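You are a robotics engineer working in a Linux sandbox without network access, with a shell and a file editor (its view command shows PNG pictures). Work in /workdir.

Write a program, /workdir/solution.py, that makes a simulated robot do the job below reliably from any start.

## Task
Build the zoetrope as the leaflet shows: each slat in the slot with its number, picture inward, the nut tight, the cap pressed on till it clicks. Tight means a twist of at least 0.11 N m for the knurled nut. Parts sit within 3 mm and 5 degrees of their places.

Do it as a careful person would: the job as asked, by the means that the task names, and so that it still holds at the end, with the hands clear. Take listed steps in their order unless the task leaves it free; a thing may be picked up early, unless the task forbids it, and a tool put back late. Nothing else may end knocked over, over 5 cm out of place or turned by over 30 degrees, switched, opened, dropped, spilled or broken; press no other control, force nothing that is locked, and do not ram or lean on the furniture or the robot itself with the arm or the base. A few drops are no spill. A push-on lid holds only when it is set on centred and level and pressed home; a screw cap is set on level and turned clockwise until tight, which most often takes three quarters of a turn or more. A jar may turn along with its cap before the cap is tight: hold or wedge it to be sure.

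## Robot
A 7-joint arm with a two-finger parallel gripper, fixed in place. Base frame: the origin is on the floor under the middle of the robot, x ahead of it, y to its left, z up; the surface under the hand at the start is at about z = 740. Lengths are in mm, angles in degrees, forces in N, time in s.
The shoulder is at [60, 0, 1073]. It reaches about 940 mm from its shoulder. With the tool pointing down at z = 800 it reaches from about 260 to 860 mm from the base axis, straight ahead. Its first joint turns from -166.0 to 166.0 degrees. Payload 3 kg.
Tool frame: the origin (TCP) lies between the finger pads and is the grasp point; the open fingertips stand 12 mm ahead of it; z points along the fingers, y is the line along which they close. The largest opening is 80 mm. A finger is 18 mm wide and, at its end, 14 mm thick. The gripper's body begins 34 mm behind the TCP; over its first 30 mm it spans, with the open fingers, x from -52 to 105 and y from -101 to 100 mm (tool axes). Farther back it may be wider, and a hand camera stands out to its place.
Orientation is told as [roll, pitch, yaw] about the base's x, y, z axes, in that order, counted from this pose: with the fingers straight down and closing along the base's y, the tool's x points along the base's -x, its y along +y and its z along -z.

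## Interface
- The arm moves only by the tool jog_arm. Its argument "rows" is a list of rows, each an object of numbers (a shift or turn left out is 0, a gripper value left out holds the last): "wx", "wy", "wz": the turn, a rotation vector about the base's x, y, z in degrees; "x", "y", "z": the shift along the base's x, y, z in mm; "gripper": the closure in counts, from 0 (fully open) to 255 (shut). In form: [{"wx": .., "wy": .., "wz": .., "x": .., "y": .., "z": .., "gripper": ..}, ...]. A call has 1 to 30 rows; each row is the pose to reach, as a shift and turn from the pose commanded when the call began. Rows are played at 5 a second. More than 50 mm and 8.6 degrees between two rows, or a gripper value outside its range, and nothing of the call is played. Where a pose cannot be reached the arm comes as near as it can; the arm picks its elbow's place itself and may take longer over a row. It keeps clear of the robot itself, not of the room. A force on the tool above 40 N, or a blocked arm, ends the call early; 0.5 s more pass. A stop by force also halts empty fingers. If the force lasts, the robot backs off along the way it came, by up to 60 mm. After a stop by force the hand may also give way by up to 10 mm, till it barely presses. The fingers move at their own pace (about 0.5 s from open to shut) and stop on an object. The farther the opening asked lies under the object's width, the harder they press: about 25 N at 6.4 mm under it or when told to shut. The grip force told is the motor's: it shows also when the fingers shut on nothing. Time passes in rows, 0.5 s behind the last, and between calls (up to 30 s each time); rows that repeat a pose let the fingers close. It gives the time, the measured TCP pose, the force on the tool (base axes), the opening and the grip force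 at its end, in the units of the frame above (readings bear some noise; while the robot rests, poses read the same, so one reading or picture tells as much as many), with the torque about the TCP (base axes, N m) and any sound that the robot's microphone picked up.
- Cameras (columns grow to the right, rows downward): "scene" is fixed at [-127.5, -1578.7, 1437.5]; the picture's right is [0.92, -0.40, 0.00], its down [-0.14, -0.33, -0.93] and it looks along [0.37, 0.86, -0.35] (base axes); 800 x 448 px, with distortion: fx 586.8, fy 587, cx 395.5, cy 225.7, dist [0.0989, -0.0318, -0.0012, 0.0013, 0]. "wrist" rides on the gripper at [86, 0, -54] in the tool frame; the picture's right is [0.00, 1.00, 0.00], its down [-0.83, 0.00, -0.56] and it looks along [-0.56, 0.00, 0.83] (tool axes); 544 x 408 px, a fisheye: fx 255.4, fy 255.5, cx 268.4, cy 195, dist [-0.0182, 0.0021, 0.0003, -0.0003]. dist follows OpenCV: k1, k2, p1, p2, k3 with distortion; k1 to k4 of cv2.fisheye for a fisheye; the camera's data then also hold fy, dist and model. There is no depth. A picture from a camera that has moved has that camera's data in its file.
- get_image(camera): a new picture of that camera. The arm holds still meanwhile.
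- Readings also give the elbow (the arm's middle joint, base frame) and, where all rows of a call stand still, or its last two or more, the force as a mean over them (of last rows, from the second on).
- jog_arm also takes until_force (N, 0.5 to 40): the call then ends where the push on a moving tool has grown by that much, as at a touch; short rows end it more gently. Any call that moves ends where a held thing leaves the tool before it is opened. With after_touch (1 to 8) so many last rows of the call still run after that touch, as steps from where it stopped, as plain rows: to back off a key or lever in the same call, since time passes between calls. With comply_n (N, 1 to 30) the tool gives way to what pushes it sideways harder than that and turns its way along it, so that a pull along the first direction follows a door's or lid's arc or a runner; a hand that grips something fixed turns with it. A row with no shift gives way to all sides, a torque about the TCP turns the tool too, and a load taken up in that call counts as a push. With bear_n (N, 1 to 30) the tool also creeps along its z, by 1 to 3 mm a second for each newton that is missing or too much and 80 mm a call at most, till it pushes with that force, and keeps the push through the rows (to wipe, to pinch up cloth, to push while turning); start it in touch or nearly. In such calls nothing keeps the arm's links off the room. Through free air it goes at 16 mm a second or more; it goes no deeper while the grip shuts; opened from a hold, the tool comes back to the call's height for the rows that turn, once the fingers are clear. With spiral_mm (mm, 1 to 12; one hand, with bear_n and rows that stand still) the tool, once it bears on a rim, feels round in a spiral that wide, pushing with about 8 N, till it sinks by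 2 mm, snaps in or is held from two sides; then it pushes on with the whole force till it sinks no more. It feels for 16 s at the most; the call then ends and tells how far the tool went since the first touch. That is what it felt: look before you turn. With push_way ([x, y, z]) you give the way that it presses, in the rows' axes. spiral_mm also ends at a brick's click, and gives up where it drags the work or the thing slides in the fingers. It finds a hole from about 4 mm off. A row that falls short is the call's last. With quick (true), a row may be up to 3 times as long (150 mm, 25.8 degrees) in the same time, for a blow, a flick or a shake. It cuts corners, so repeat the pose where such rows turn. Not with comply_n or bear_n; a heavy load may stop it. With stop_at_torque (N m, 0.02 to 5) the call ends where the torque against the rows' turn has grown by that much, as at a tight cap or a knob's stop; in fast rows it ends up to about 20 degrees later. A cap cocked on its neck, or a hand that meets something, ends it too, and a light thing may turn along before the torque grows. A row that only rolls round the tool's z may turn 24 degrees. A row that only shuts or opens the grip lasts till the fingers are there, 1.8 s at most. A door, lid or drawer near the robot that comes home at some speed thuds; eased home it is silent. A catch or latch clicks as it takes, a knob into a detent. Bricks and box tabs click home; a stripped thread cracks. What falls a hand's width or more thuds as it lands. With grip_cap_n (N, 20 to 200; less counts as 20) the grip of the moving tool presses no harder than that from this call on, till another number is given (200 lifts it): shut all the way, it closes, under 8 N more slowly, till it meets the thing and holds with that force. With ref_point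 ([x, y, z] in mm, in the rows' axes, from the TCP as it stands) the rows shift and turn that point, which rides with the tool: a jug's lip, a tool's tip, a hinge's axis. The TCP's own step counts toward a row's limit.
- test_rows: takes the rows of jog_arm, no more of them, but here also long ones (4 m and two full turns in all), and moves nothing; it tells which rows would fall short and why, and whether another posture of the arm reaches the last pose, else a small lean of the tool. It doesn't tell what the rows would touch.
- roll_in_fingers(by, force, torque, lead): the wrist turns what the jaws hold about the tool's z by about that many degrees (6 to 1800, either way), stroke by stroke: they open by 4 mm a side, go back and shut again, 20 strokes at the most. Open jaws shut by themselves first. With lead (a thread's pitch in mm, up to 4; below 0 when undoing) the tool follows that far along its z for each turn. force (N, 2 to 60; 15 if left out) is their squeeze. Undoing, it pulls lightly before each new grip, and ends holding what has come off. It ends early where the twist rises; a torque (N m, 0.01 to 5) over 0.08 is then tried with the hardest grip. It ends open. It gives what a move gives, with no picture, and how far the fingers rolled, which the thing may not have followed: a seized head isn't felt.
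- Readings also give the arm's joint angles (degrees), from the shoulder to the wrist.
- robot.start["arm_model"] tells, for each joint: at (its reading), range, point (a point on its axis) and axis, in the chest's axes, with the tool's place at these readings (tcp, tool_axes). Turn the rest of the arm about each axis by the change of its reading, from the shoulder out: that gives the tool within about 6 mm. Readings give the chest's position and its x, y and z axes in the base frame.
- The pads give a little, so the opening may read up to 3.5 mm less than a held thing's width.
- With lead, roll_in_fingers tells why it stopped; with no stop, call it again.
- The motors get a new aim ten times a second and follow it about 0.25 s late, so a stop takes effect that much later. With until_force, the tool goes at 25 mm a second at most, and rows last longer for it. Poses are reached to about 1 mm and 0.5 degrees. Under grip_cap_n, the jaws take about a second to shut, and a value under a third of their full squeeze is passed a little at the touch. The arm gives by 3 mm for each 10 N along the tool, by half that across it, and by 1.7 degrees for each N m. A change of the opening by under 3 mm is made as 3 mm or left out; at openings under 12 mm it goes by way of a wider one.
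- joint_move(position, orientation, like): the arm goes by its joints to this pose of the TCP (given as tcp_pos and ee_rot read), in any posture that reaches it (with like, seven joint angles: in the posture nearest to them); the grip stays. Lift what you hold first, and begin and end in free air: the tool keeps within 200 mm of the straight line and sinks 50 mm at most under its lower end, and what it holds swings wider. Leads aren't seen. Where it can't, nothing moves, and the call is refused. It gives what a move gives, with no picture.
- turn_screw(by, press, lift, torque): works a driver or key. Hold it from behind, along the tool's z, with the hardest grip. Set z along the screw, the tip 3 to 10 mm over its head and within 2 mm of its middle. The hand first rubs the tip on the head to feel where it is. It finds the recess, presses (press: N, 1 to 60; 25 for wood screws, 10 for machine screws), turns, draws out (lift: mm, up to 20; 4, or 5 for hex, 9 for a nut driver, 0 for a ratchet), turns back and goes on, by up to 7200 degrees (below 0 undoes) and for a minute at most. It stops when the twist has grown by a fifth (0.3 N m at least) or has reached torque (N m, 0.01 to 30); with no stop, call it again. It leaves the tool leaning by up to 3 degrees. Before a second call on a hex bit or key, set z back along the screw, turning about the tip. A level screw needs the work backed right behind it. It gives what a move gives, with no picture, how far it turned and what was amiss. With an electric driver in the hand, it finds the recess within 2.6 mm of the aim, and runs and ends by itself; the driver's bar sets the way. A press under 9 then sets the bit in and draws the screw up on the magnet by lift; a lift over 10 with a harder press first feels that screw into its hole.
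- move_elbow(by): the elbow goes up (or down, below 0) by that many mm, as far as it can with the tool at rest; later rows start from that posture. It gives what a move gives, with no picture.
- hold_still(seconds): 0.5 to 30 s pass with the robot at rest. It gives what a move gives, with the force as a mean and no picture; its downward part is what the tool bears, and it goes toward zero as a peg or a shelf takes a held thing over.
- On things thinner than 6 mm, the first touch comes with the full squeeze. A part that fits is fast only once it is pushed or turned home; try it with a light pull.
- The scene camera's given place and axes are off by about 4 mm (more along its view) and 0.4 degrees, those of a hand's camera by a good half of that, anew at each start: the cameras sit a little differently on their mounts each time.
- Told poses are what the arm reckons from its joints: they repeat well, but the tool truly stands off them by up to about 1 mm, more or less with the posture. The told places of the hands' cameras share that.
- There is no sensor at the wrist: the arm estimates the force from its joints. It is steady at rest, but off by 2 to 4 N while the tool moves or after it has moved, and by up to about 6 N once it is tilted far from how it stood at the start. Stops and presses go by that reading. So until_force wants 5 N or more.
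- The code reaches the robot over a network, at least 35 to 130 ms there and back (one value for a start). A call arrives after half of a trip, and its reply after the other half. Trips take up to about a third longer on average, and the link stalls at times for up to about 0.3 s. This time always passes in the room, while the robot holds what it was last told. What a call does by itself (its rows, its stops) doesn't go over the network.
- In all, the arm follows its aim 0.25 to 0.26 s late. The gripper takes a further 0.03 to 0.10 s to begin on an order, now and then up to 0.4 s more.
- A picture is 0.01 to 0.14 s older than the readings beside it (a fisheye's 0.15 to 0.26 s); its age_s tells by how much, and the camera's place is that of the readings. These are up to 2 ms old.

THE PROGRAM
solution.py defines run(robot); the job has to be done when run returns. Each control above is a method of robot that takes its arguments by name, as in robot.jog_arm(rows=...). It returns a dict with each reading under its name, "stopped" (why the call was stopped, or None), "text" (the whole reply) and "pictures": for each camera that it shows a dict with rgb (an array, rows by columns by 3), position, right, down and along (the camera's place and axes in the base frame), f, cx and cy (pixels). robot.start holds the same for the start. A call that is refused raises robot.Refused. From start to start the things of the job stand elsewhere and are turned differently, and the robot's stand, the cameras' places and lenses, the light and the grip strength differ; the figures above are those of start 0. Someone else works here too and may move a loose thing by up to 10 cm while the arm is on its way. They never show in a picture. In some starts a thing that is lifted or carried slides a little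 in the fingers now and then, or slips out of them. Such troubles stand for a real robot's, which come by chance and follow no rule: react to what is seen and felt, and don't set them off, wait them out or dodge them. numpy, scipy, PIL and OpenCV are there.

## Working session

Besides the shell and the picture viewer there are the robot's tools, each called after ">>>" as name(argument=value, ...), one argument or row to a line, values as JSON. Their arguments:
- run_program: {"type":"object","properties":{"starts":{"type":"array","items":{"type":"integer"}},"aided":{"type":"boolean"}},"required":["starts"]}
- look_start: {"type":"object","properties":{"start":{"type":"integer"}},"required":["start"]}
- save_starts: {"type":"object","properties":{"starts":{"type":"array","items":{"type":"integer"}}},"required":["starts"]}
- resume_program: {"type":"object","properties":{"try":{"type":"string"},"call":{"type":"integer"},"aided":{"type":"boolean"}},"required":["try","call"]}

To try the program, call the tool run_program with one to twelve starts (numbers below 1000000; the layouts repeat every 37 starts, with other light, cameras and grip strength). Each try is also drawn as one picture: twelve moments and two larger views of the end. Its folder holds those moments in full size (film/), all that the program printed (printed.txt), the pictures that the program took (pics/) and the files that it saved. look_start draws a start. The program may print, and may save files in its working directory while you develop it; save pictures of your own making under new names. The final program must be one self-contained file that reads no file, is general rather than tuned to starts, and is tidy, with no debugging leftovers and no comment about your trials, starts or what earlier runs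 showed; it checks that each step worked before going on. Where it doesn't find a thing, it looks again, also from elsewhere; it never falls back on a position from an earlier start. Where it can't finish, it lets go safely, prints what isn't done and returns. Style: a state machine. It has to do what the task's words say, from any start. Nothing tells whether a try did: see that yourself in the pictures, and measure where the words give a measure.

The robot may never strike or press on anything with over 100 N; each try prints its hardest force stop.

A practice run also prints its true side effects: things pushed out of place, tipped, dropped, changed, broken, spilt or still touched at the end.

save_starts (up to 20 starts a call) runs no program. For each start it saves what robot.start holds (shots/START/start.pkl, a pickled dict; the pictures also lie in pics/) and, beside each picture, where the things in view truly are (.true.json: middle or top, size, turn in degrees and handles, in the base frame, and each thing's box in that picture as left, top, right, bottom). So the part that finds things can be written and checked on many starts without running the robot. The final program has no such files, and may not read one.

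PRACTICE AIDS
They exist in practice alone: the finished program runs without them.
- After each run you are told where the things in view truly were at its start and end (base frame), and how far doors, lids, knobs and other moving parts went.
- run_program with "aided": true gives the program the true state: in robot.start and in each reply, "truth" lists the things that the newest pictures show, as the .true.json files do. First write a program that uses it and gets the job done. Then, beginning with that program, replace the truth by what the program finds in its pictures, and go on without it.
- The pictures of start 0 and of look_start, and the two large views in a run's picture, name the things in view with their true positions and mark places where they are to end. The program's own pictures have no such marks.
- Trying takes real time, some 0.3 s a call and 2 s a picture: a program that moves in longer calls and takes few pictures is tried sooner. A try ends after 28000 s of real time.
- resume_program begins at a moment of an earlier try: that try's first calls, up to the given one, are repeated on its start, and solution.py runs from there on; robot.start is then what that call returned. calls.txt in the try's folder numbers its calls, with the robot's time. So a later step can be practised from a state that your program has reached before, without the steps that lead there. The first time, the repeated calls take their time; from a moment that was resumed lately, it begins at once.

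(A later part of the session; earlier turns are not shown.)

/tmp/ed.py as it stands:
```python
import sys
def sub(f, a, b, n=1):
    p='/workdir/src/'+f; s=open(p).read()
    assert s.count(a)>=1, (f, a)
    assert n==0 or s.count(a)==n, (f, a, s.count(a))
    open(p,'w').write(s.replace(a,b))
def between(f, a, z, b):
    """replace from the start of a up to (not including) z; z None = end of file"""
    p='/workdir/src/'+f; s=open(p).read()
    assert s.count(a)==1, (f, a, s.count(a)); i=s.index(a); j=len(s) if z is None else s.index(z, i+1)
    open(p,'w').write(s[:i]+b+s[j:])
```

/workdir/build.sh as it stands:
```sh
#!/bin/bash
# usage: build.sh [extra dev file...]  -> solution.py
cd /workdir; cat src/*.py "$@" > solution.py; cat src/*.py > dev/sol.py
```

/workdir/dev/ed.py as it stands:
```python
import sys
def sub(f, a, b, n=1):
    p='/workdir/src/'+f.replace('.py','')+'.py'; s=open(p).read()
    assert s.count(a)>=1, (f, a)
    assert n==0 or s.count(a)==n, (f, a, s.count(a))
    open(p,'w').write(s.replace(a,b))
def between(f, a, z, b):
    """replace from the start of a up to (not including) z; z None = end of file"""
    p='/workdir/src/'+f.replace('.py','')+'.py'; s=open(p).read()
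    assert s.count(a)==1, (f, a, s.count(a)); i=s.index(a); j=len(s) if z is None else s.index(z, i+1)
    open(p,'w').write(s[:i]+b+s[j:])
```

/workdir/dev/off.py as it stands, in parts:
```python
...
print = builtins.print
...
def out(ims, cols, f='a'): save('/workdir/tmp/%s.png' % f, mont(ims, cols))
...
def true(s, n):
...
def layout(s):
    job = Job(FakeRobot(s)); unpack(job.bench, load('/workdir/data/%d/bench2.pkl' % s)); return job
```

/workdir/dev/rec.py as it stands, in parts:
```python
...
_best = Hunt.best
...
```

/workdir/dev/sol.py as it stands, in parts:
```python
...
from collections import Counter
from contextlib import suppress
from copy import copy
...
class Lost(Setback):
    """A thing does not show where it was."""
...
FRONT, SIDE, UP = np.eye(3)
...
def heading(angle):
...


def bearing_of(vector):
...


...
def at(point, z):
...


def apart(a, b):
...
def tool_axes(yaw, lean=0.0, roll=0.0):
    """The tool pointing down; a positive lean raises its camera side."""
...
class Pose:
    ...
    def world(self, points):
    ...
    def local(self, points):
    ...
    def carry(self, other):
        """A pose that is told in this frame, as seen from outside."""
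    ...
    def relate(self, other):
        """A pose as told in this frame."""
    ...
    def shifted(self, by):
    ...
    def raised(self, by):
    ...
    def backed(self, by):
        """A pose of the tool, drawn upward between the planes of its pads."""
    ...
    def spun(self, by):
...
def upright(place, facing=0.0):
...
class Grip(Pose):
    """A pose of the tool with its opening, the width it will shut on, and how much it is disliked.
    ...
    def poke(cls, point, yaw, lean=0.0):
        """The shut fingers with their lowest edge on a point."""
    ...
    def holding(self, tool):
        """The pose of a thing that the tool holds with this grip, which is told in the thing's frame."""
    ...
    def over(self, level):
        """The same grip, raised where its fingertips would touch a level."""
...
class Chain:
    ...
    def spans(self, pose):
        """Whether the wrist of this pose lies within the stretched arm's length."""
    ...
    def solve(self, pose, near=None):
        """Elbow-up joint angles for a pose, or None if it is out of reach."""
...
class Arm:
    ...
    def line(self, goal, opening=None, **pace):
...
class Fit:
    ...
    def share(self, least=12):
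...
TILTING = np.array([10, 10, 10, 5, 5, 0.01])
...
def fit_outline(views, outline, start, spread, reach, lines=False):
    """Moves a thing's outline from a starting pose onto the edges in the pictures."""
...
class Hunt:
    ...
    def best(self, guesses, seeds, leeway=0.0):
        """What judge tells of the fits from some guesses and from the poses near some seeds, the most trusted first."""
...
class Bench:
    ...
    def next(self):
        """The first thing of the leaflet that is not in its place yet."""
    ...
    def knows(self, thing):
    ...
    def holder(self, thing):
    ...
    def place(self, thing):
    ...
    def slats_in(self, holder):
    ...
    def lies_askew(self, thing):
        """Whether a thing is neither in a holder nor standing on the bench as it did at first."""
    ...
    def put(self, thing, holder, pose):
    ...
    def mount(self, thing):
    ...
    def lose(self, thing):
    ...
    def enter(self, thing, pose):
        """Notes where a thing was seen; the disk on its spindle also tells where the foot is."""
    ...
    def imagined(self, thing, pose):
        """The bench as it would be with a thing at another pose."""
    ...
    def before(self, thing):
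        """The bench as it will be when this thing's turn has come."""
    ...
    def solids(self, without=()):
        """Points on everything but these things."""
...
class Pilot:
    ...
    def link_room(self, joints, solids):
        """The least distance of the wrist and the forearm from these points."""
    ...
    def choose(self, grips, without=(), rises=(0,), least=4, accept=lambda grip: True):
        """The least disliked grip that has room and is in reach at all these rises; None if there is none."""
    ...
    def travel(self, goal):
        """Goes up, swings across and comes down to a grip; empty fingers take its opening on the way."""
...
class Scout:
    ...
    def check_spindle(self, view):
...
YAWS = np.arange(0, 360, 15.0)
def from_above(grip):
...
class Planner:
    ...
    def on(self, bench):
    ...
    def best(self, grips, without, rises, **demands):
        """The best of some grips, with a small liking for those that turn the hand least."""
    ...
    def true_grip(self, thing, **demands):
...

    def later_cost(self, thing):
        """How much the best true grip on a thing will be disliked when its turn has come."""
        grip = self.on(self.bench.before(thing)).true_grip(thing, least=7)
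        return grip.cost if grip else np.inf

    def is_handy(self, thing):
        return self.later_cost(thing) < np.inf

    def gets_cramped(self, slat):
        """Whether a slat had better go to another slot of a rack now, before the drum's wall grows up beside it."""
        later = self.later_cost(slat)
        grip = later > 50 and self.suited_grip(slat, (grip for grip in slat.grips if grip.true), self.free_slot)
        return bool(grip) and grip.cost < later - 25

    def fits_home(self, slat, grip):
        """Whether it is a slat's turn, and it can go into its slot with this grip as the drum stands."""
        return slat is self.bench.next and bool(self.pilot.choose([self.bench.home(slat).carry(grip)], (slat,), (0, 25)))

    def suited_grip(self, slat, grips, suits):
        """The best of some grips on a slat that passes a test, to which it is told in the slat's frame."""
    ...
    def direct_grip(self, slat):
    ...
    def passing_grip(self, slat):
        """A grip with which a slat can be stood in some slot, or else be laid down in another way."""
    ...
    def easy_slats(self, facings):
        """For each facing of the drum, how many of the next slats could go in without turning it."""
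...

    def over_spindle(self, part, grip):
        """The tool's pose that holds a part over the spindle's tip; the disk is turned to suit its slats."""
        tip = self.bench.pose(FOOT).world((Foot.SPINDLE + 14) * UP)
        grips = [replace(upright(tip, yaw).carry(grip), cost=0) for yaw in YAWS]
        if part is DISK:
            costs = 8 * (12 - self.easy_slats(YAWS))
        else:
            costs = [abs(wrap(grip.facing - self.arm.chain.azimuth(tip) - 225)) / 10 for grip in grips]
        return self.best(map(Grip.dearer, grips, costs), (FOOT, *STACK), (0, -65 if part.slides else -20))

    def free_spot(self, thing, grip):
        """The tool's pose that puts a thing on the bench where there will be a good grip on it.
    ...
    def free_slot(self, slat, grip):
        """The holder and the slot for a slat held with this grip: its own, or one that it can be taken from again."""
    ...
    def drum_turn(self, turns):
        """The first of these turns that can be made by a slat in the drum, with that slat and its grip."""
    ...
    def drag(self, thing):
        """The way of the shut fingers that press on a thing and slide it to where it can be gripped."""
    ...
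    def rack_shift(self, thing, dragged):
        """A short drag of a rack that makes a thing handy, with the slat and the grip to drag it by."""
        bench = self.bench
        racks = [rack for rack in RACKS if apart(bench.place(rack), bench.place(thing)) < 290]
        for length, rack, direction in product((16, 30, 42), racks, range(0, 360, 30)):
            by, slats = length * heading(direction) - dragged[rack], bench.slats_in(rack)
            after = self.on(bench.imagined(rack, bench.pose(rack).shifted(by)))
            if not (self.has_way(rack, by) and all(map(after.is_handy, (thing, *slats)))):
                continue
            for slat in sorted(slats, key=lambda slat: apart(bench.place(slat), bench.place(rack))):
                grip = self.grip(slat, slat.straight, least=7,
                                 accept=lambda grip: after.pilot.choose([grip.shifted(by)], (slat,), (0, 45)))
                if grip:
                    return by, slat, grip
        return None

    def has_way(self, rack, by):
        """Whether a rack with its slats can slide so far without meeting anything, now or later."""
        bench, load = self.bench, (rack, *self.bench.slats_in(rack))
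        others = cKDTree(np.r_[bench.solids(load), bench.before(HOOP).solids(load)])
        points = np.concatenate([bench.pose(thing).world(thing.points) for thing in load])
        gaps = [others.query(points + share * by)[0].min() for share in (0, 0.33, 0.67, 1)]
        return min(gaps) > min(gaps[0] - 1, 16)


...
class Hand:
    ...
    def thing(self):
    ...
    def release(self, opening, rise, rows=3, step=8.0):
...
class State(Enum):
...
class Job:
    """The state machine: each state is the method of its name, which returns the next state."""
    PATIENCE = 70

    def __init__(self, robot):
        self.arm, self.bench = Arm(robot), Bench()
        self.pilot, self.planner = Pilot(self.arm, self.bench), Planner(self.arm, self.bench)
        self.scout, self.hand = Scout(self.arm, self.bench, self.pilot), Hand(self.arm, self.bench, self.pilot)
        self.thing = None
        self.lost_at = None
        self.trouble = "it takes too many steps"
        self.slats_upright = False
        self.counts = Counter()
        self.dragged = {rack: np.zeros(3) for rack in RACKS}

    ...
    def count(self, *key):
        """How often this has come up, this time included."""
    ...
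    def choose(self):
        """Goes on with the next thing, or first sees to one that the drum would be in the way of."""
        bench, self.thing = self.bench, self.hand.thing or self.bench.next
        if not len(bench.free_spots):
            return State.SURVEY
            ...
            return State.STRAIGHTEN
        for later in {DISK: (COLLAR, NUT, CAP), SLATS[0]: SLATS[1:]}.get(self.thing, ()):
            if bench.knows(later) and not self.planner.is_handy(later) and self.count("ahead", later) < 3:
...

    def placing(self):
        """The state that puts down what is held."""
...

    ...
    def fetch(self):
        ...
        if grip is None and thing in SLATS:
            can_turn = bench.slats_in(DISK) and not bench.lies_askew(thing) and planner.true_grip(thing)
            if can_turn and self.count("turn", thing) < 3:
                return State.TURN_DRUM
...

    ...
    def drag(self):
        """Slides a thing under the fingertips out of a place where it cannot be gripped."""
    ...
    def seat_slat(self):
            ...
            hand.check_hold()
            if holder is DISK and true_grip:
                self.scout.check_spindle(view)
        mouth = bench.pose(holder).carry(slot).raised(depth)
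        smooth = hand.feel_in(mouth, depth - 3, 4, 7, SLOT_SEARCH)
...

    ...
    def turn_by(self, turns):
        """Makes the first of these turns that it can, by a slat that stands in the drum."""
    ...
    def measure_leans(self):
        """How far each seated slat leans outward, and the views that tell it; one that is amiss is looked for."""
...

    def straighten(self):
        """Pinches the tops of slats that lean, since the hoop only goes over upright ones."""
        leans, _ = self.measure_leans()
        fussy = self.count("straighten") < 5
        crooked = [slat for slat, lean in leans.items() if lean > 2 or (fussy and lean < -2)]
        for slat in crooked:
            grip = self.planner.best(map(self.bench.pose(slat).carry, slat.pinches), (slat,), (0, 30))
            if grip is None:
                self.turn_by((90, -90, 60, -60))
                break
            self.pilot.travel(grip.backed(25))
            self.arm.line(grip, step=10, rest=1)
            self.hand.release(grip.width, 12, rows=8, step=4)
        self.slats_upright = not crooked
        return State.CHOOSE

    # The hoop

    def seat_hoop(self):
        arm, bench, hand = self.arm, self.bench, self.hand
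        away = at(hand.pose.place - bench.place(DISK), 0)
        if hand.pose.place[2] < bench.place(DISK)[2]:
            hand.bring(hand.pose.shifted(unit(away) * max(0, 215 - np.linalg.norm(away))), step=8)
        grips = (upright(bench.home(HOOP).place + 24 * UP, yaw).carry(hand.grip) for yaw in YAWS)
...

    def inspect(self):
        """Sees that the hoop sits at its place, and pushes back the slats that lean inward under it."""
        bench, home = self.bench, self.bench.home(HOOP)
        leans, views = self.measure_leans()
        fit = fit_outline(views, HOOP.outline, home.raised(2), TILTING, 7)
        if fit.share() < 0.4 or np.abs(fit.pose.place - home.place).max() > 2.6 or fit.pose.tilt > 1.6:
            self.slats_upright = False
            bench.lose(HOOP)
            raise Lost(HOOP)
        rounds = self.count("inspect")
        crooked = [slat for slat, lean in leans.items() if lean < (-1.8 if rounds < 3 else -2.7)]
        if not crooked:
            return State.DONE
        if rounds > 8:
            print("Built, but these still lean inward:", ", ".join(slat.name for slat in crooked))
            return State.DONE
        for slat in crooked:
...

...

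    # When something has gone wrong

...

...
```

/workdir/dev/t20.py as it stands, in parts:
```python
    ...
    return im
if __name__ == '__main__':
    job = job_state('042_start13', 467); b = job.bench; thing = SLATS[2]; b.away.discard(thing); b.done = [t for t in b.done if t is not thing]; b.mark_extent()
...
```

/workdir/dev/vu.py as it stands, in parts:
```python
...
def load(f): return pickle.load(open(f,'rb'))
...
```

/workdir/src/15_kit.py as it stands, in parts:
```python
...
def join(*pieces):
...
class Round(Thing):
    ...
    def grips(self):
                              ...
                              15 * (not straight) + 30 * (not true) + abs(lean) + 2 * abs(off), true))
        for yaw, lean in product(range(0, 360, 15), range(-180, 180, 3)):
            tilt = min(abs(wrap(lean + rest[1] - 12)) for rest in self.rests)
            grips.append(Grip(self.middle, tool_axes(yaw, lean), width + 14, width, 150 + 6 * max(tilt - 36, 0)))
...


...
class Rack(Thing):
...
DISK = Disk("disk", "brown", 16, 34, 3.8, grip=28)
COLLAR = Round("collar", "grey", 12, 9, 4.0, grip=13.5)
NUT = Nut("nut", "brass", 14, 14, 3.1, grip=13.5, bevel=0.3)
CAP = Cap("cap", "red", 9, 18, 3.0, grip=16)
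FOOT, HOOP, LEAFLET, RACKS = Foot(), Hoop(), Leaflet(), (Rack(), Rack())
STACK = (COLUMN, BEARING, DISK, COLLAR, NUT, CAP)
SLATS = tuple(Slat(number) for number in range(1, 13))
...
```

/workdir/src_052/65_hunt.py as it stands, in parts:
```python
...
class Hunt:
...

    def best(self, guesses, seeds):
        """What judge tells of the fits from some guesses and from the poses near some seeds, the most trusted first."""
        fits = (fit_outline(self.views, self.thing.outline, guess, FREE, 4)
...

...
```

```bash
cd /workdir/dev; python3 - <<'E'
from ed import *
between('80_plan', '    def later_cost(self, thing):', '    def fits_home(', '''    def is_handy(self, thing):
        """Whether there will be a good grip on a thing when its turn has come; a slat may be taken before that."""
        return self.on(self.bench.before(SLATS[0] if thing in SLATS else thing)).true_grip(thing, least=7) is not None

    def gets_cramped(self, slat):
        """Whether a slat had better go to another slot of a rack now, before the drum's wall grows up beside it."""
        later = self.on(self.bench.before(slat)).true_grip(slat, least=7)
        if later and later.cost < 50:
            return False
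        grip = self.suited_grip(slat, (grip for grip in slat.grips if grip.true), self.free_slot)
        return grip is not None and (later is None or grip.cost < later.cost - 25)

''')
between('90_job', '        for later in {DISK: (COLLAR, NUT, CAP)', '    def placing(self):', '''        return self.look_ahead() or State.FETCH

    def look_ahead(self):
        """The state that sees to a later thing which is out of place or would get hard to take, if there is one."""
        bench, planner = self.bench, self.planner
        ahead = SLATS[self.thing.number:] if self.thing in SLATS else (COLLAR, NUT, CAP) if self.thing is DISK else ()
        for later in ahead:
            if not bench.knows(later) or later in bench.done or self.counts["ahead", later] > 2:
                continue
            if later in STACK:
                state = not planner.is_handy(later) and State.FETCH
            elif self.thing is SLATS[0]:
                state = not planner.is_handy(later) and State.SHIFT_RACK
            else:
                state = (bench.lies_askew(later) or planner.gets_cramped(later)) and State.FETCH
            if state:
                self.thing = later
                self.count("ahead", later)
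                return state
        return None

''')
sub('90_job', '''            can_turn = bench.slats_in(DISK) and not bench.lies_askew(thing) and planner.true_grip(thing)
            if can_turn and self.count("turn", thing) < 3:''', '''            can_turn = thing is bench.next and bench.slats_in(DISK) and not bench.lies_askew(thing)
            if can_turn and planner.true_grip(thing) and self.count("turn", thing) < 3:''')
sub('90_job', '''            if holder is DISK and true_grip:
                self.scout.check_spindle(view)
''', '''            with nullcontext() if high else suppress(Lost):
                if holder is DISK and true_grip:
                    self.scout.check_spindle(view)
''')
sub('10_head', 'from contextlib import suppress', 'from contextlib import nullcontext, suppress')
between('90_job', '    def straighten(self):', '    # The hoop', '''    def straighten(self):
        """Pinches the tops of slats that lean, since the hoop only goes over upright ones.

        Where a pinch has left a slat leaning, the next one is set a little to the other side.
        """
        leans, _ = self.measure_leans()
        fussy = self.count("straighten") < self.ROUNDS
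        crooked = [slat for slat, lean in leans.items() if lean > 2 or (fussy and lean < -2)]
        for slat in crooked:
            aside = np.clip(self.asides[slat] + 0.5 * np.sign(leans[slat]), -1.5, 1.5) if slat in self.asides else 0
            pose = self.bench.pose(slat).carry(upright(aside * FRONT))
            grip = self.planner.best(map(pose.carry, slat.pinches), (slat,), (0, 30))
            if grip is None:
                self.turn_by((90, -90, 60, -60))
                break
            self.pilot.travel(grip.backed(25))
            self.arm.line(grip, step=10, rest=1)
            self.hand.release(grip.width, 12, rows=8, step=4)
            self.asides[slat] = aside
        self.slats_upright = not crooked
        return State.CHOOSE

''')
between('90_job', '    def inspect(self):', '    # When something has gone wrong', '''    def inspect(self):
        """Sees that the hoop sits at its place over upright slats; if not, it has to come off again."""
        bench, home = self.bench, self.bench.home(HOOP)
        leans, views = self.measure_leans()
        fit = fit_outline(views, HOOP.outline, home.raised(2), TILTING, 7)
        seated = fit.share() > 0.4 and np.abs(fit.pose.place - home.place).max() < 2.6 and fit.pose.tilt < 1.6
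        crooked = [slat.name for slat, lean in leans.items() if abs(lean) > 2.9]
        if not seated or (crooked and self.counts["straighten",] < self.ROUNDS):
            self.slats_upright = False
            bench.lose(HOOP)
            raise Lost(HOOP)
        if crooked:
            print("Built, but these still lean:", ", ".join(crooked))
        return State.DONE

''')
sub('90_job', "    PATIENCE = 70\n", "    PATIENCE, ROUNDS = 80, 20\n")
sub('90_job', "        self.counts = Counter()\n", "        self.asides = {}\n        self.counts = Counter()\n")
sub('../dev/rec', '''def best(self, guesses, seeds):
    r = _best(self, guesses, seeds);''', '''def best(self, guesses, seeds, *a):
    r = _best(self, guesses, seeds, *a);''')
E
../build.sh >/dev/null
python3 - <<'E'
import pickle, glob, os
for L, run in ((4,'052_start115'),(6,'052_start117'),(7,'052_start118'),(9,'052_start120'),(36,'044_start110'),(25,'039_start25'),(21,'038_start21')):
    f='/workdir/data/%d/bench2.pkl'%L
    if os.path.exists(f): print(L,'has'); continue
    for s in sorted(glob.glob('/workdir/runs/%s/state_*.pkl'%run)):
        d=pickle.load(open(s,'rb'))['bench']
        if len(d['free_spots']): pickle.dump(d, open(f,'wb')); print(L, s); break
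E
cat > t10.py <<'E'
from off import *
for s in map(int, sys.argv[1:]) if len(sys.argv)>1 else range(37):
    if not os.path.exists('/workdir/data/%d/bench2.pkl' % s): continue
    job = layout(s); b, pl = job.bench, job.planner; t0 = time.time(); line = '%d' % s
    def tell(t, g): return ' %s[l%.0f c%.0f%s]' % (t.name.replace('slat ','s'), 180 - g.tilt, g.cost, '' if g.true else ' regrip') if g.cost > 30 else ''
    for _ in range(60):
        st = job.choose(); t = job.thing
        if t is HOOP: break
        if st is State.FETCH:
            g = pl.direct_grip(t) if t in SLATS else pl.grip(t)
            if g is None and t in SLATS:
                if t is b.next and b.slats_in(DISK) and pl.true_grip(t) and job.count('turn', t) < 3:
                    turns = np.array([by for by in range(-165, 166, 15) if by]); gains = pl.easy_slats(b.pose(DISK).facing + turns) - abs(turns) / 200
                    w = pl.drum_turn([turns[i] for i in np.argsort(-gains) if gains[i] > 0]); line += ' turn%s@%d' % (w and w[0], t.number)
                    if w: b.enter(DISK, b.pose(DISK).spun(w[0]))
                    continue
                g = pl.passing_grip(t)
            if g is None: st = State.SHIFT_RACK
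        if st is State.SHIFT_RACK:
            r = pl.rack_shift(t, job.dragged)
            if r is None:
                line += ' %s NOSHIFT' % t.name; job.counts['ahead', t] = 3
                if t is b.next: b.mount(t)
                continue
            by, slat, g = r; rack = b.holder(slat); job.dragged[rack] += by; b.enter(rack, b.pose(rack).shifted(by))
            line += ' %s shift%.0f' % (t.name, np.linalg.norm(by)); continue
        line += tell(t, g); local = b.pose(t).relate(g); b.away.add(t); job.arm.aim = g
        if t in SLATS:
            h, slot = pl.free_slot(t, local); b.put(t, h, slot)
            if t not in b.done: line += ' s%d moved@%d(c%.0f)' % (t.number, b.next.number, g.cost)
        elif t is not b.next or not g.true:
            d = pl.free_spot(t, local)
            if d is None: line += ' %s NOSPOT' % t.name; b.mount(t); continue
            b.enter(t, upright(at(local.holding(d).place, b.table))); line += ' %s moved' % t.name
        else:
            h = pl.over_spindle(t, local); b.mount(t)
            if h is None: line += ' %s NOHOVER' % t.name
            if t is DISK: b.enter(DISK, upright(b.place(DISK), local.holding(h).facing))
    print(line, '%.0fs' % (time.time() - t0), flush=True)
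E
export OMP_NUM_THREADS=1; (timeout 560 python3 t10.py $(seq 0 2 36) > ../tmp/e0.txt 2>&1 &  timeout 560 python3 t10.py $(seq 1 2 35) > ../tmp/e1.txt 2>&1; wait); cat ../tmp/e0.txt ../tmp/e1.txt | sort -n | cut -c1-230
```

```text
4 /workdir/runs/052_start115/state_0076.pkl
6 has
7 has
9 /workdir/runs/052_start120/state_0078.pkl
36 /workdir/runs/044_start110/state_0078.pkl
25 /workdir/runs/039_start25/state_0080.pkl
21 /workdir/runs/038_start21/state_0076.pkl
0 8s
1 nut[l0 c38] nut moved collar[l44 c86] slat 7 shift16 s7[l38 c102] 36s
2 7s
3 bearing[l28 c88] collar[l10 c82] collar moved 11s
4 s7[l38 c91] 12s
5 bearing[l16 c38] 4s
6 nut[l10 c55 regrip] nut moved slat 12 NOSHIFT 163s
7 7s
8 7s
9 s12 moved@2(c0) s7[l30 c74] 14s
10 bearing[l16 c33] s7[l30 c73] 7s
11 s12 moved@3(c0) 22s
12 5s
13 4s
14 nut[l10 c56 regrip] nut moved collar[l24 c74] 43s
15 11s
16 nut[l0 c68 regrip] nut moved collar[l16 c32] turn-75@10 11s
17 7s
18 s5[l22 c69] 12s
19 cap[l10 c57 regrip] cap moved s12 moved@2(c0) s7[l38 c88] 15s
20 nut moved s12 moved@2(c1) 15s
21 collar[l32 c51] 21s
22 7s
23 nut[l10 c55 regrip] nut moved 7s
24 column[l32 c63] nut NOSHIFT cap moved nut NOSHIFT s6[l16 c33] 27s
25 s11[l38 c71] 6s
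26 5s
27 bearing[l24 c41] nut[l0 c46] nut moved 9s
28 s11[l30 c64] 6s
29 column shift16 column[l28 c83] 14s
30 5s
31 7s
32 slat 6 shift16 s6[l30 c108] 7s
33 bearing[l24 c54] 9s
34 bearing[l0 c35] collar[l0 c34] 11s
35 cap[l20 c68 regrip] cap moved s6[l16 c30] s12[l22 c75] 27s
36 bearing[l18 c40] nut[l10 c56 regrip] nut moved s5 moved@2(c0) 14s
```

```bash
cd /workdir/dev; cat t20.py; cat > t33.py <<'E'
from t18 import *
def top(job, s=0.8):
    b=job.bench; im=np.full((760,760,3),255,np.uint8); c=b.place(FOOT)
    def px(p): return np.stack([380-(p[...,1]-c[1])*s, 380-(p[...,0]-c[0])*s],-1).round().astype(int)
    for p in px(b.free_spots): cv2.circle(im,tuple(map(int,p)),1,(0,200,0),-1)
    for t in b.stands:
        for p in px(b.pose(t).world(t.points)): cv2.circle(im,tuple(map(int,p)),1,(0,0,0),-1)
        cv2.putText(im,t.name.replace('slat ',''),tuple(map(int,px(b.place(t))+[8,-8])),0,0.45,(255,0,0),1)
    for p in px(b.home(DISK).world(DISK.points)): cv2.circle(im,tuple(map(int,p)),1,(0,0,255),-1)
    sh=job.arm.chain.shoulder
    for r in (300,800): cv2.circle(im,tuple(map(int,px(sh))),int(r*s),(200,200,0),1)
    return im
if __name__=='__main__': out([top(layout(int(s))) for s in sys.argv[1:]],2)
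E
python3 t33.py 6 24 35 11
```

```text
from t18 import *
def topview(job, extra=(), f='a', s=1.2):
    b = job.bench; im = np.full((1100, 1100, 3), 255, np.uint8); c = b.place(FOOT)
    def px(p): return (int(550 - (p[1] - c[1]) * s), int(550 - (p[0] - c[0]) * s))
    for p in b.free_spots: cv2.circle(im, px(p), 1, (0, 200, 0), -1)
    for p in b.solids()[1:]: cv2.circle(im, px(p), 1, (0, 0, 255) if p[2] < b.table + 30 else (int(min(255, p[2] - b.table + 50)), 0, 0), -1)
    for p in extra: cv2.circle(im, px(p), 2, (255, 0, 255), -1)
    for r in (260, 800): cv2.circle(im, px([60, 0]), int(r * s), (150, 150, 150), 1)
    return im
if __name__ == '__main__':
    job = job_state('042_start13', 467); b = job.bench; thing = SLATS[2]; b.away.discard(thing); b.done = [t for t in b.done if t is not thing]; b.mark_extent()
    out([topview(job)[150:850, 150:950]], 1)
```

View /workdir/tmp/a.png

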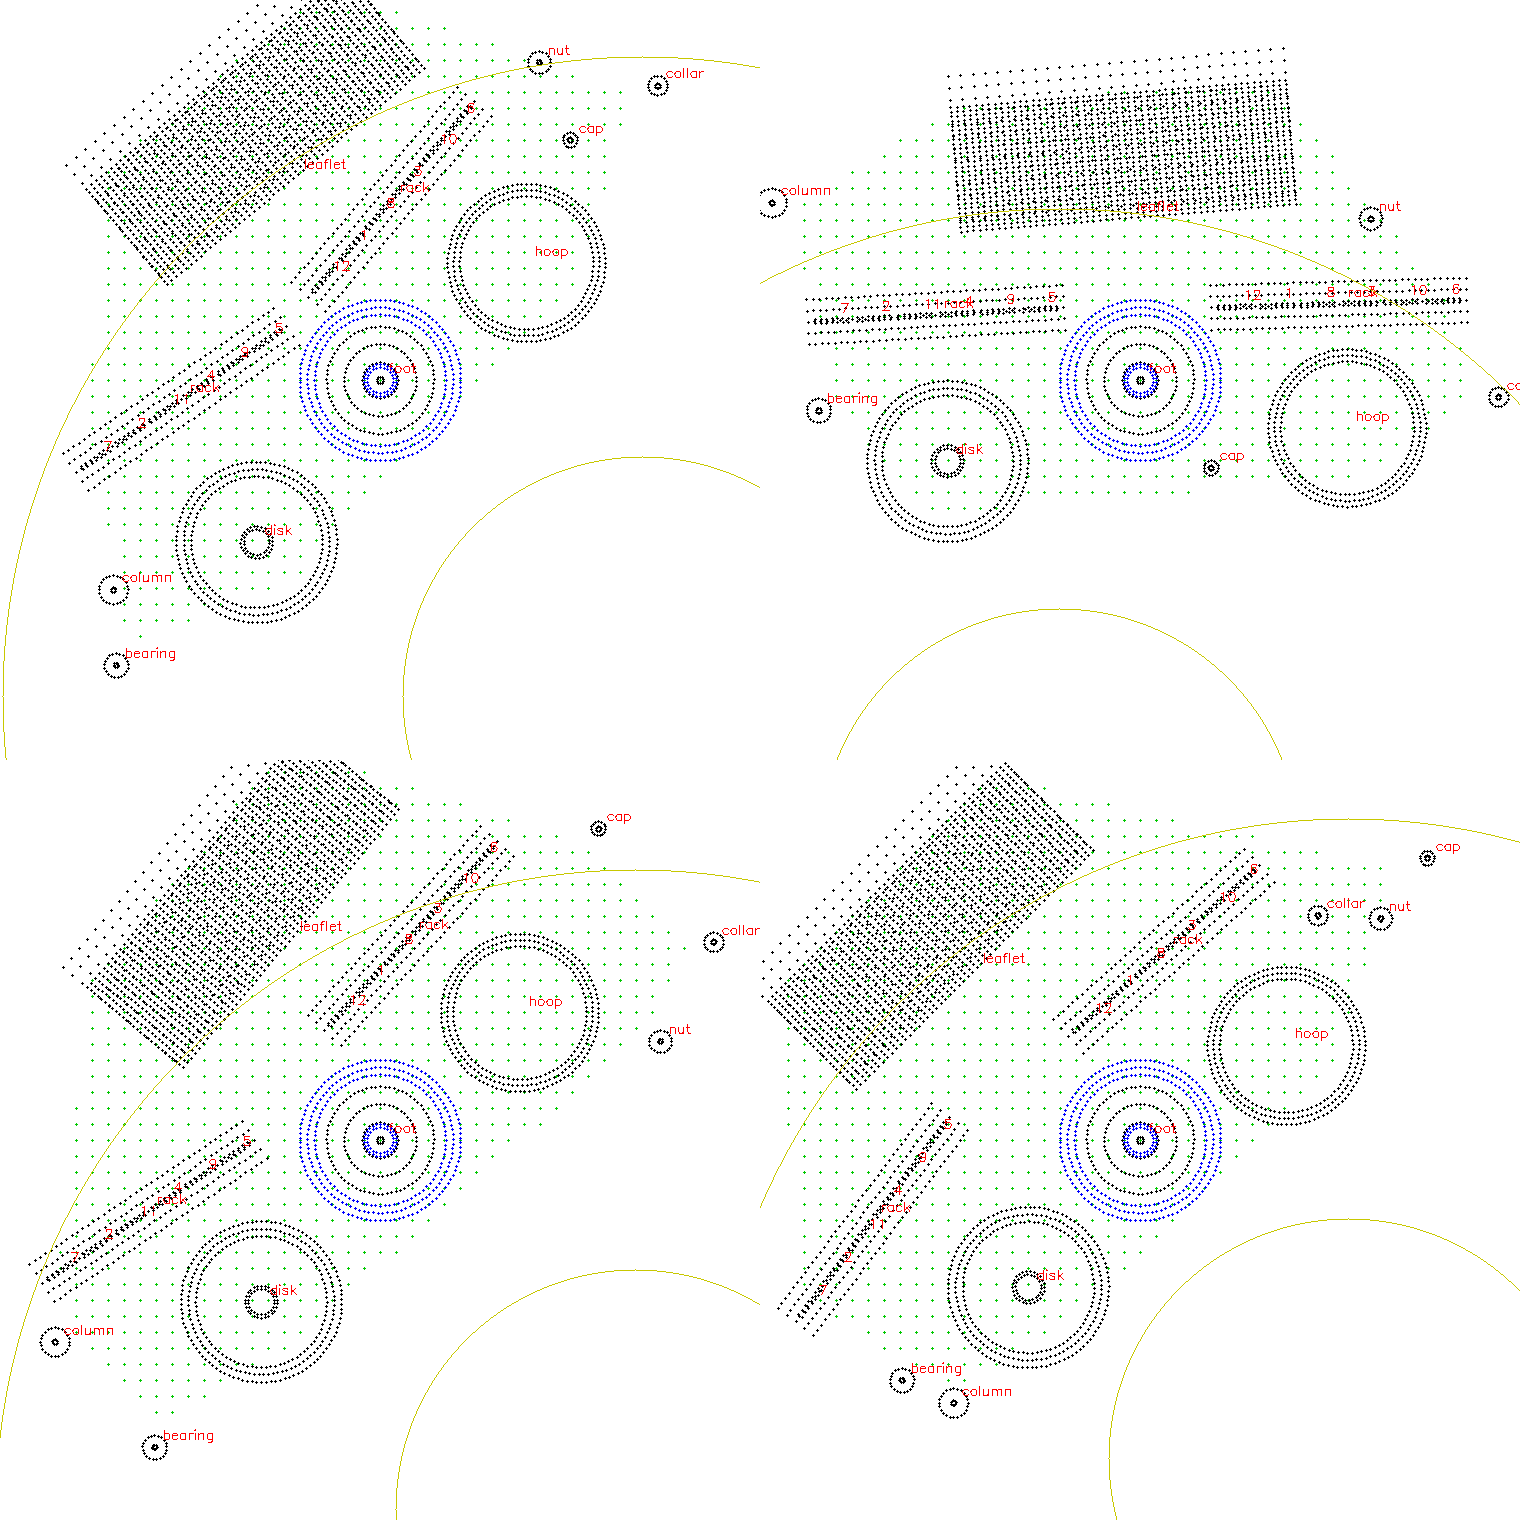

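```bash
cd /workdir/dev; cat > t34.py <<'E'
from t33 import *
job=layout(24); b=job.bench; pl=job.planner
def rooms(job, thing, grips, n=8, without=()):
    b, pl = job.bench, job.planner.pilot
    pose=b.pose(thing); ground=max(b.table, pose.world(thing.points)[:,2].min()); solids=b.solids((thing,*without)); rows=[]
    for g0 in grips:
        g=pose.carry(g0).over(ground)
        if not from_above(g): continue
        way=[g.backed(r) for r in (0,thing.rise)]
        if not all(map(pl.chain.spans, way)): continue
        room=[round(pl.room(p,solids),1) for p in (*way,way[0].backed(45),way[0].backed(90))]
        rows.append((min(room), g0, g, way, room))
    rows.sort(key=lambda r:-r[0]); k=0
    for r,g0,g,way,room in rows:
        js=[pl.chain.solve(w) for w in way]
        if any(j is None for j in js): continue
        print('  ', np.array(room), 'link', [round(pl.link_room(j,solids)) for j in js], 'lean %.0f yaw %.0f cost %.0f'%(180-g.tilt, g.facing, g0.cost), g0.true, g0.place); k+=1
        if k>=n: break
if __name__=='__main__':
    print(b.place(NUT), apart(b.place(NUT), job.arm.chain.shoulder)); rooms(job, NUT, NUT.grips)
    for s in (3,8,10): print('without', s); rooms(job, NUT, NUT.grips, 2, (SLATS[s-1],))
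    print('without 3,10'); rooms(job, NUT, NUT.grips, 2, (SLATS[2],SLATS[9]))
    print('without 3,8'); rooms(job, NUT, NUT.grips, 2, (SLATS[2],SLATS[7]))
    print('without leaflet'); rooms(job, NUT, NUT.grips, 2, (LEAFLET,))
    for L in (6,35):
        job=layout(L); job.bench=job.planner.bench=job.planner.pilot.bench=job.bench.before(SLATS[0]); print(L); rooms(job, SLATS[11], [g for g in SLATS[11].grips if g.true], 4)
E
python3 t34.py
```

```text
[ 847.07 -389.97  739.46] 878.2891876725928
   [ 0.   0.   0.  15.5] link [0, 10] lean 44 yaw -60 cost 101 False [-3.   5.2 13.5]
   [ 0.   0.   0.  20.6] link [0, 0] lean 36 yaw -52 cost 93 False [-3.65  4.76 13.5 ]
   [ 0.   0.   0.  15.3] link [2, 15] lean 44 yaw -52 cost 89 False [ 0.   0.  13.5]
   [ 0.   0.   0.  15.3] link [0, 21] lean 44 yaw -52 cost 101 False [-3.65  4.76 13.5 ]
   [ 0.  0.  0. 23.] link [0, 10] lean 32 yaw -45 cost 89 False [-4.24  4.24 13.5 ]
   [ 0.   0.   0.  20.6] link [0, 3] lean 36 yaw -45 cost 93 False [-4.24  4.24 13.5 ]
   [ 0.   0.   0.  15.7] link [0, 18] lean 44 yaw -45 cost 89 False [ 0.   0.  13.5]
   [ 0.   0.   0.  15.4] link [0, 15] lean 44 yaw -45 cost 101 False [-4.24  4.24 13.5 ]
without 3
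   [ 0.   0.   0.  16.1] link [0, 10] lean 44 yaw -60 cost 101 False [-3.   5.2 13.5]
   [ 0.   0.   0.  20.6] link [0, 0] lean 36 yaw -52 cost 93 False [-3.65  4.76 13.5 ]
without 8
   [ 0.   0.   0.  15.5] link [0, 10] lean 44 yaw -60 cost 101 False [-3.   5.2 13.5]
   [ 0.   0.   0.  20.6] link [0, 0] lean 36 yaw -52 cost 93 False [-3.65  4.76 13.5 ]
without 10
   [ 0.   0.   0.  15.5] link [0, 10] lean 44 yaw -60 cost 101 False [-3.   5.2 13.5]
   [ 0.  0.  0. 26.] link [0, 0] lean 36 yaw -52 cost 93 False [-3.65  4.76 13.5 ]
without 3,10
   [ 6.6  8.6  8.6 27.5] link [0, 28] lean 32 yaw -30 cost 89 False [-5.2  3.  13.5]
   [ 5.3  8.6  8.6 28.1] link [0, 14] lean 36 yaw -30 cost 81 False [ 0.   0.  13.5]
without 3,8
   [ 0.   0.   0.  16.1] link [0, 10] lean 44 yaw -60 cost 101 False [-3.   5.2 13.5]
   [ 0.   0.   0.  20.6] link [0, 0] lean 36 yaw -52 cost 93 False [-3.65  4.76 13.5 ]
without leaflet
   [ 0.   0.   0.  15.5] link [0, 10] lean 44 yaw -60 cost 101 False [-3.   5.2 13.5]
   [ 0.   0.   0.  20.6] link [0, 0] lean 36 yaw -52 cost 93 False [-3.65  4.76 13.5 ]
6
   [ 37.1 112.5  59.1  94.6] link [115, 225] lean 0 yaw 140 cost 70 True [ 0 10 99]
   [ 37.1 112.5  59.1  94.6] link [115, 225] lean 0 yaw -40 cost 70 True [ 0 10 99]
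   [ 37.1 108.4  54.6  90.3] link [108, 227] lean 8 yaw -40 cost 78 True [ 0 10 99]
   [ 36.9 108.4  54.6  90.3] link [108, 227] lean 8 yaw 140 cost 78 True [ 0 10 99]
35
   [ 47.9 115.2  67.   98.3] link [114, 212] lean 8 yaw 138 cost 78 True [  0 -10  99]
   [ 47.9 115.2  67.   98.3] link [114, 212] lean 8 yaw -42 cost 78 True [  0 -10  99]
   [ 46.7 114.5  69.3  98.3] link [99, 210] lean 16 yaw 138 cost 76 True [ 0  0 99]
   [ 46.7 114.5  69.3  98.3] link [99, 210] lean 16 yaw -42 cost 76 True [ 0  0 99]
```

```bash
cd /workdir/dev; cat > t35.py <<'E'
from t34 import *
from itertools import combinations
job=layout(24); b=job.bench; pl=job.planner
rack=b.holder(SLATS[2])
print(true(24,'nut'))
for n in (1,2,3,4):
    for c in combinations((12,1,8,3,10,6), n):
        b.away={SLATS[k-1] for k in c}
        if n>2 and not {3,10}<=set(c): continue
        g=pl.grip(NUT)
        if g: print(c, 'lean %.0f yaw %.0f cost %.0f'%(180-g.tilt,g.facing,g.cost))
b.away=set(); p0=b.pose(rack)
for by in (30,42,48,60,80):
    for d in (150,180,210):
        b.enter(rack,p0.shifted(by*heading(d))); g=pl.grip(NUT); b.enter(rack,p0)
        print(by,d, g and 'lean %.0f yaw %.0f cost %.0f'%(180-g.tilt,g.facing,g.cost), pl.has_way(rack,by*heading(d)))
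print(pl.drag(NUT))
E
python3 t35.py
```

```text
[]
(8, 3, 10, 6) lean 32 yaw -15 cost 133
30 150 None False
30 180 None False
30 210 None False
42 150 None False
42 180 None False
42 210 None False
48 150 None False
48 180 None False
48 210 None False
60 150 None False
60 180 None False
60 210 None False
80 150 None False
80 180 None False
80 210 None False
None
```

```bash
cd /workdir/dev; cat > t36.py <<'E'
from t34 import *
job=layout(24); b=job.bench; pl=job.planner; pi=pl.pilot
p0=b.pose(NUT); solids=b.solids((NUT,))
def best(grips):
    top=(-1,None)
    for g in grips:
        if not pi.chain.spans(g): continue
        r=min(pi.room(q,solids) for q in (g,g.backed(45)))
        if r<=top[0]: continue
        j=pi.chain.solve(g)
        if j is None: continue
        r=min(r,pi.link_room(j,solids))
        if r>top[0]: top=(r,g)
    return top
def tell(t): return '%4.1f'%t[0]+('(%2.0f,%4.0f)'%(180-t[1].tilt,t[1].facing) if t[1] is not None else '         ')
print('leaflet',b.pose(LEAFLET).world(np.array([0,210,0])), 'slats', b.place(SLATS[2]), b.place(SLATS[9]), b.place(SLATS[5]))
grips=[g for g in NUT.grips if from_above(g) and g.cost<150]
for dx in (0,-15,-30):
    print(dx,[tell(best([p0.shifted(np.array([dx,dy,0])).carry(g).over(b.table) for g in grips])) for dy in (0,20,40,60,80,120,200)])
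print('poke')
for off in (0,-6,-11):
    top=p0.world(np.array([0,0,14.]))+off*heading(-26)
    print(off,tell(best([Grip.poke(top,yaw,lean) for yaw in range(-90,90,5) for lean in range(10,50,2)])))
print('roll')
for roll in (-15,-10,-5,0,5,10,15):
  for h in (13.5,19):
    gs=[p0.carry(Grip(off*heading(yaw)+h*UP, tool_axes(yaw,lean,roll),40,28)).over(b.table) for yaw in range(-90,90,5) for lean in range(16,46,2) for off in (-6,-10)]
    print(roll,h,tell(best(gs)))
E
python3 t36.py
```

```text
leaflet [ 865.32 -296.28  739.46] slats [ 741.33 -376.07  745.46] [ 742.83 -428.05  745.46] [ 744.33 -480.03  745.46]
0 [' 0.0(44, -60)', ' 0.0(44, -67)', ' 5.3(24, -15)', '17.6(20,  -7)', '12.5(24,  -7)', ' 2.7(24, -15)', ' 7.7(10, 173)']
-15 [' 0.0(36, -67)', ' 0.0(36, -75)', ' 8.6(20,  -7)', '14.6(20,  -7)', '14.1(20,  -7)', ' 5.2(24,  -7)', '13.0(10, 165)']
-30 [' 0.0(44, -82)', ' 0.0(18,-180)', ' 3.9(16,  -7)', ' 6.1(10,  -7)', '12.4(10,  -7)', ' 3.2(16,  -7)', '13.5( 0, 165)']
poke
0 -1.0         
-6 -1.0         
-11 -1.0         
roll
-15 13.5 -1.0         
-15 19 -1.0         
-10 13.5 -1.0         
-10 19 -1.0         
-5 13.5 -1.0         
-5 19 -1.0         
0 13.5 -1.0         
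0 19 -1.0         
5 13.5 -1.0         
5 19 -1.0         
10 13.5 -1.0         
10 19 -1.0         
15 13.5 -1.0         
15 19 -1.0         
```

```bash
cd /workdir/dev; sed -i 's/range(-90,90,5)/range(90,270,5)/g; s/^for dx in (0,-15,-30):/for dx in ():/' t36.py; python3 t36.py
```

```text
leaflet [ 865.32 -296.28  739.46] slats [ 741.33 -376.07  745.46] [ 742.83 -428.05  745.46] [ 744.33 -480.03  745.46]
poke
0  0.0(48, -65)
-6  0.0(48, -70)
-11  0.6(28, -15)
roll
-15 13.5  0.0(44, -75)
-15 19  0.0(44, -75)
-10 13.5  0.0(45, -65)
-10 19  0.0(45, -65)
-5 13.5  0.0(44, -55)
-5 19  0.0(44, -55)
0 13.5  0.0(42, -40)
0 19  0.0(44, -45)
5 13.5  0.0(42, -35)
5 19  0.0(44, -40)
10 13.5  0.0(43, -30)
10 19  0.0(43, -30)
15 13.5  0.0(44, -25)
15 19  0.0(44, -25)
```

```bash
cd /workdir/dev; cat > t37.py <<'E'
from t34 import *
job=layout(24); b=job.bench; pl=job.planner; pi=pl.pilot
p0=b.pose(NUT); rack=b.holder(SLATS[2]); r0=b.pose(rack)
grips=[p0.carry(Grip(off*heading(yaw)+h*UP, tool_axes(yaw,lean),42,28)).over(b.table) for yaw in np.arange(120,215,2.5) for lean in range(16,46,2) for off in (6,9) for h in (13.5,19)]
grips=[(g,pi.chain.solve(g)) for g in grips]; grips=[(g,j) for g,j in grips if j is not None]
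def best(solids):
    top=(-1,None,0,0)
    for g,j in grips:
        r=min(pi.room(q,solids) for q in (g,g.backed(25),g.backed(45)))
        if r<=top[0]: continue
        l=pi.link_room(j,solids)
        if min(r,l)>top[0]: top=(min(r,l),g,r,l)
    return '%4.1f/%4.1f'%top[2:]+'(%2.0f,%4.0f)'%(180-top[1].tilt,top[1].facing)
print(len(grips))
for dx in (0,-15,-30,-45):
    row=[]
    for dy in (-40,0,40):
        b.enter(rack,r0.shifted(np.array([dx,dy,0]))); row.append(best(b.solids((NUT,))))
    print(dx,row)
b.enter(rack,r0)
for c in ((3,),(10,),(3,10),(3,8),(3,10,8),(3,10,6),(3,8,1)):
    print(c,best(b.solids((NUT,*(SLATS[k-1] for k in c)))))
E
python3 t37.py
```

```text
507
0 [' 0.0/ 0.0(38, -60)', ' 0.0/ 0.0(38, -60)', ' 0.0/ 0.0(38, -60)']
-15 [' 4.1/15.7(28, -15)', ' 3.3/14.6(28, -15)', ' 3.8/13.6(28, -15)']
-30 ['17.5/13.2(28, -15)', '16.4/13.5(28, -15)', '16.6/13.8(28, -15)']
-45 ['28.6/ 9.1(28, -15)', '28.6/ 9.4(28, -15)', '28.6/ 9.7(28, -15)']
(3,)  0.0/ 0.0(38, -60)
(10,)  1.8/ 4.8(28, -25)
(3, 10)  5.8/ 4.5(28, -27)
(3, 8)  0.0/ 0.0(38, -60)
(3, 10, 8)  5.8/ 4.5(28, -27)
(3, 10, 6) 14.0/10.0(28, -15)
(3, 8, 1)  0.0/ 0.0(38, -60)
```

```bash
cd /workdir/dev; cat > t37.py <<'E'
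from t34 import *
job=layout(24); b=job.bench; pl=job.planner; pi=pl.pilot
p0=b.pose(NUT); rack=b.holder(SLATS[2]); r0=b.pose(rack)
print('hoop gap', cKDTree(b.pose(HOOP).world(HOOP.points)).query(r0.world(Rack.points))[0].min())
for off,h in ((6,13.5),(6,18),(8,13.5),(8,18),(9,19)):
  grips=[p0.carry(Grip(off*heading(yaw)+h*UP, tool_axes(yaw,lean),42,28)).over(b.table) for yaw in np.arange(120,215,2.5) for lean in range(16,46,2)]
  grips=[(g,pi.chain.solve(g)) for g in grips]; grips=[(g,j) for g,j in grips if j is not None]
  def best(solids):
    top=(-1,None,0,0)
    for g,j in grips:
        r=min(pi.room(q,solids) for q in (g,g.backed(25),g.backed(45)))
        if r<=top[0]: continue
        l=pi.link_room(j,solids)
        if min(r,l)>top[0]: top=(min(r,l),g,r,l)
    return '%4.1f/%4.1f'%top[2:]+'(%2.0f,%4.0f)'%(180-top[1].tilt,top[1].facing)
  row=[]
  for dx in (-16,-22,-30,-42):
    b.enter(rack,r0.shifted(np.array([dx,0,0]))); row.append(best(b.solids((NUT,))))
  print(off,h,row)
E
python3 t37.py
```

```text
hoop gap 29.466210934801612
6 13.5 [' 0.0/ 0.0(42, -60)', ' 4.2/ 6.1(30, -17)', '10.9/ 4.1(30, -17)', '21.4/ 1.1(30, -17)']
6 18 [' 2.3/11.7(30, -15)', ' 7.4/ 9.9(30, -15)', '14.4/ 7.6(30, -15)', '24.9/ 4.0(30, -15)']
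8 13.5 [' 0.0/ 0.0(40, -60)', ' 4.8/ 8.8(30, -15)', '11.8/ 6.4(30, -15)', '11.6/ 3.9(28, -25)']
8 18 [' 1.3/11.9(28, -20)', ' 5.7/10.6(30, -15)', '11.7/ 9.5(28, -20)', '20.2/ 7.5(28, -20)']
9 19 [' 4.1/15.5(28, -15)', ' 9.4/15.7(28, -15)', '16.4/13.5(28, -15)', '27.1/10.3(28, -15)']
```

```bash
cd /workdir/dev; python3 - <<'E'
from ed import *
sub('15_kit', '''        for yaw, lean in product(range(0, 360, 15), range(-180, 180, 3)):
            tilt =''', '''        grips += [Grip(slip * heading(yaw) + (self.grip + 4.5) * UP, tool_axes(yaw, 30), width + 14, width, 130)
                  for yaw in np.arange(0, 360, 3.75)]
        for yaw, lean in product(range(0, 360, 15), range(-180, 180, 3)):
            tilt =''')
sub('80_plan', 'product((16, 30, 42), racks', 'product((16, 24, 32, 42), racks')
sub('80_plan', '''            if not (self.has_way(rack, by) and all(map(after.is_handy, (thing, *slats)))):
                continue''', '''            if not (self.has_way(rack, by) and (after.is_handy(thing) if thing in SLATS else after.grip(thing, least=6))
                    and all(map(after.is_handy, slats))):
                continue''')
sub('80_plan', 'min(gaps[0] - 1, 16)', 'min(gaps[0] - 1, 6)')
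E
../build.sh >/dev/null; cat > t38.py <<'E'
from t34 import *
for L in (6,35,11):
    job=layout(L); b=job.bench; pl=job.planner
    for t in STACK[:2]: b.mount(t)
    g=pl.grip(DISK); local=b.pose(DISK).relate(g); b.away.add(DISK); job.arm.aim=g; h=pl.over_spindle(DISK, local); b.mount(DISK); b.enter(DISK, upright(b.place(DISK), local.holding(h).facing))
    for t in STACK[3:]: b.mount(t)
    s=SLATS[11]; print(L, 'facing', b.pose(DISK).facing, 'slat 12 at', bearing_of(b.place(s)-b.place(DISK)), apart(b.place(s), b.place(DISK)))
    for t in SLATS[:8]:
        b.mount(t); g=pl.true_grip(s); g2=pl.suited_grip(s, (g for g in s.grips if g.true), pl.free_slot)
        print('  ', t.name, g and round(g.cost), g2 and round(g2.cost))
E
python3 t38.py;  time python3 t10.py 24
```

```text
6 facing 45.000000000000014 slat 12 at 28.9270844041818 145.27816924520877
   slat 1 28 None
   slat 2 None None
   slat 3 None None
   slat 4 None None
   slat 5 None None
   slat 6 None None
   slat 7 None None
   slat 8 None None
35 facing 0.0 slat 12 at 17.28402869464553 167.24383797412634
   slat 1 65 65
   slat 2 75 75
   slat 3 75 75
   slat 4 75 75
   slat 5 75 75
   slat 6 75 75
   slat 7 75 75
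   slat 8 75 75
11 facing -59.999999999999986 slat 12 at 24.198443807859938 164.5288895722525
   slat 1 1 None
   slat 2 1 1
   slat 3 1 1
   slat 4 1 1
   slat 5 1 1
   slat 6 1 1
   slat 7 1 1
   slat 8 1 1
24 column[l32 c63] nut shift24 nut[l30 c175 regrip] nut moved cap moved s12 moved@2(c1) 26s
real	0m27.326s
user	0m27.414s
sys	0m0.088s
```

```bash
cd /workdir/dev; python3 - <<'E'
from ed import *
sub('80_plan', '''    def over_spindle(self, part, grip):''', '''    def walled_in(self, facing):
        """How many slats would have no straight grip once the first three stand in a drum that faces this way."""
        bench = self.bench.before(SLATS[3]).imagined(DISK, upright(self.bench.place(FOOT), facing))
        return sum(not self.on(bench).grip(slat, slat.straight, least=7) for slat in SLATS[3:])

    def over_spindle(self, part, grip):''')
sub('80_plan', 'costs = 8 * (12 - self.easy_slats(YAWS))', 'costs = 8 * (12 - self.easy_slats(YAWS)) + [50 * self.walled_in(facing) for facing in YAWS]')
E
../build.sh >/dev/null; export OMP_NUM_THREADS=1; (timeout 560 python3 t10.py $(seq 0 2 36) > ../tmp/e0.txt 2>&1 &  timeout 560 python3 t10.py $(seq 1 2 35) > ../tmp/e1.txt 2>&1; wait); cat ../tmp/e0.txt ../tmp/e1.txt | sort -n | cut -c1-230 | awk 'NF>2'
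```

```text
1 nut[l0 c38] nut moved collar[l44 c86] slat 7 shift16 s7[l38 c102] 36s
3 bearing[l28 c88] collar[l10 c82] collar moved 8s
4 s7[l38 c91] 10s
5 bearing[l16 c38] 8s
6 nut[l10 c55 regrip] nut moved s12 moved@3(c0) 21s
9 s12 moved@2(c0) s7[l30 c74] 14s
10 bearing[l16 c33] s7[l30 c73] 7s
11 s12 moved@3(c0) 21s
14 nut[l10 c56 regrip] nut moved collar[l24 c74] 31s
16 nut[l0 c68 regrip] nut moved collar[l16 c32] turn-75@10 10s
19 cap[l10 c57 regrip] cap moved s12 moved@2(c0) s7[l38 c88] 12s
20 nut moved s12[l22 c46] 20s
21 collar[l32 c51] 19s
23 nut[l10 c55 regrip] nut moved 6s
24 column[l32 c63] nut shift24 nut[l30 c175 regrip] nut moved cap moved s12 moved@2(c8) 31s
25 s11[l38 c71] 9s
27 bearing[l24 c41] nut[l0 c46] nut moved 8s
28 s11[l30 c64] 6s
29 column shift16 column[l28 c80] 15s
32 slat 6 shift16 s6[l30 c108] 7s
33 bearing[l24 c54] 8s
34 bearing[l0 c35] collar[l0 c34] 13s
35 cap[l20 c68 regrip] cap moved s6[l16 c50] s12[l16 c30] 14s
36 bearing[l18 c40] nut[l10 c56 regrip] nut moved 13s
```

```bash
cd /workdir; ./build.sh dev/rec.py; rm -rf src_053; cp -r src src_053
```

```text
(no output)
```

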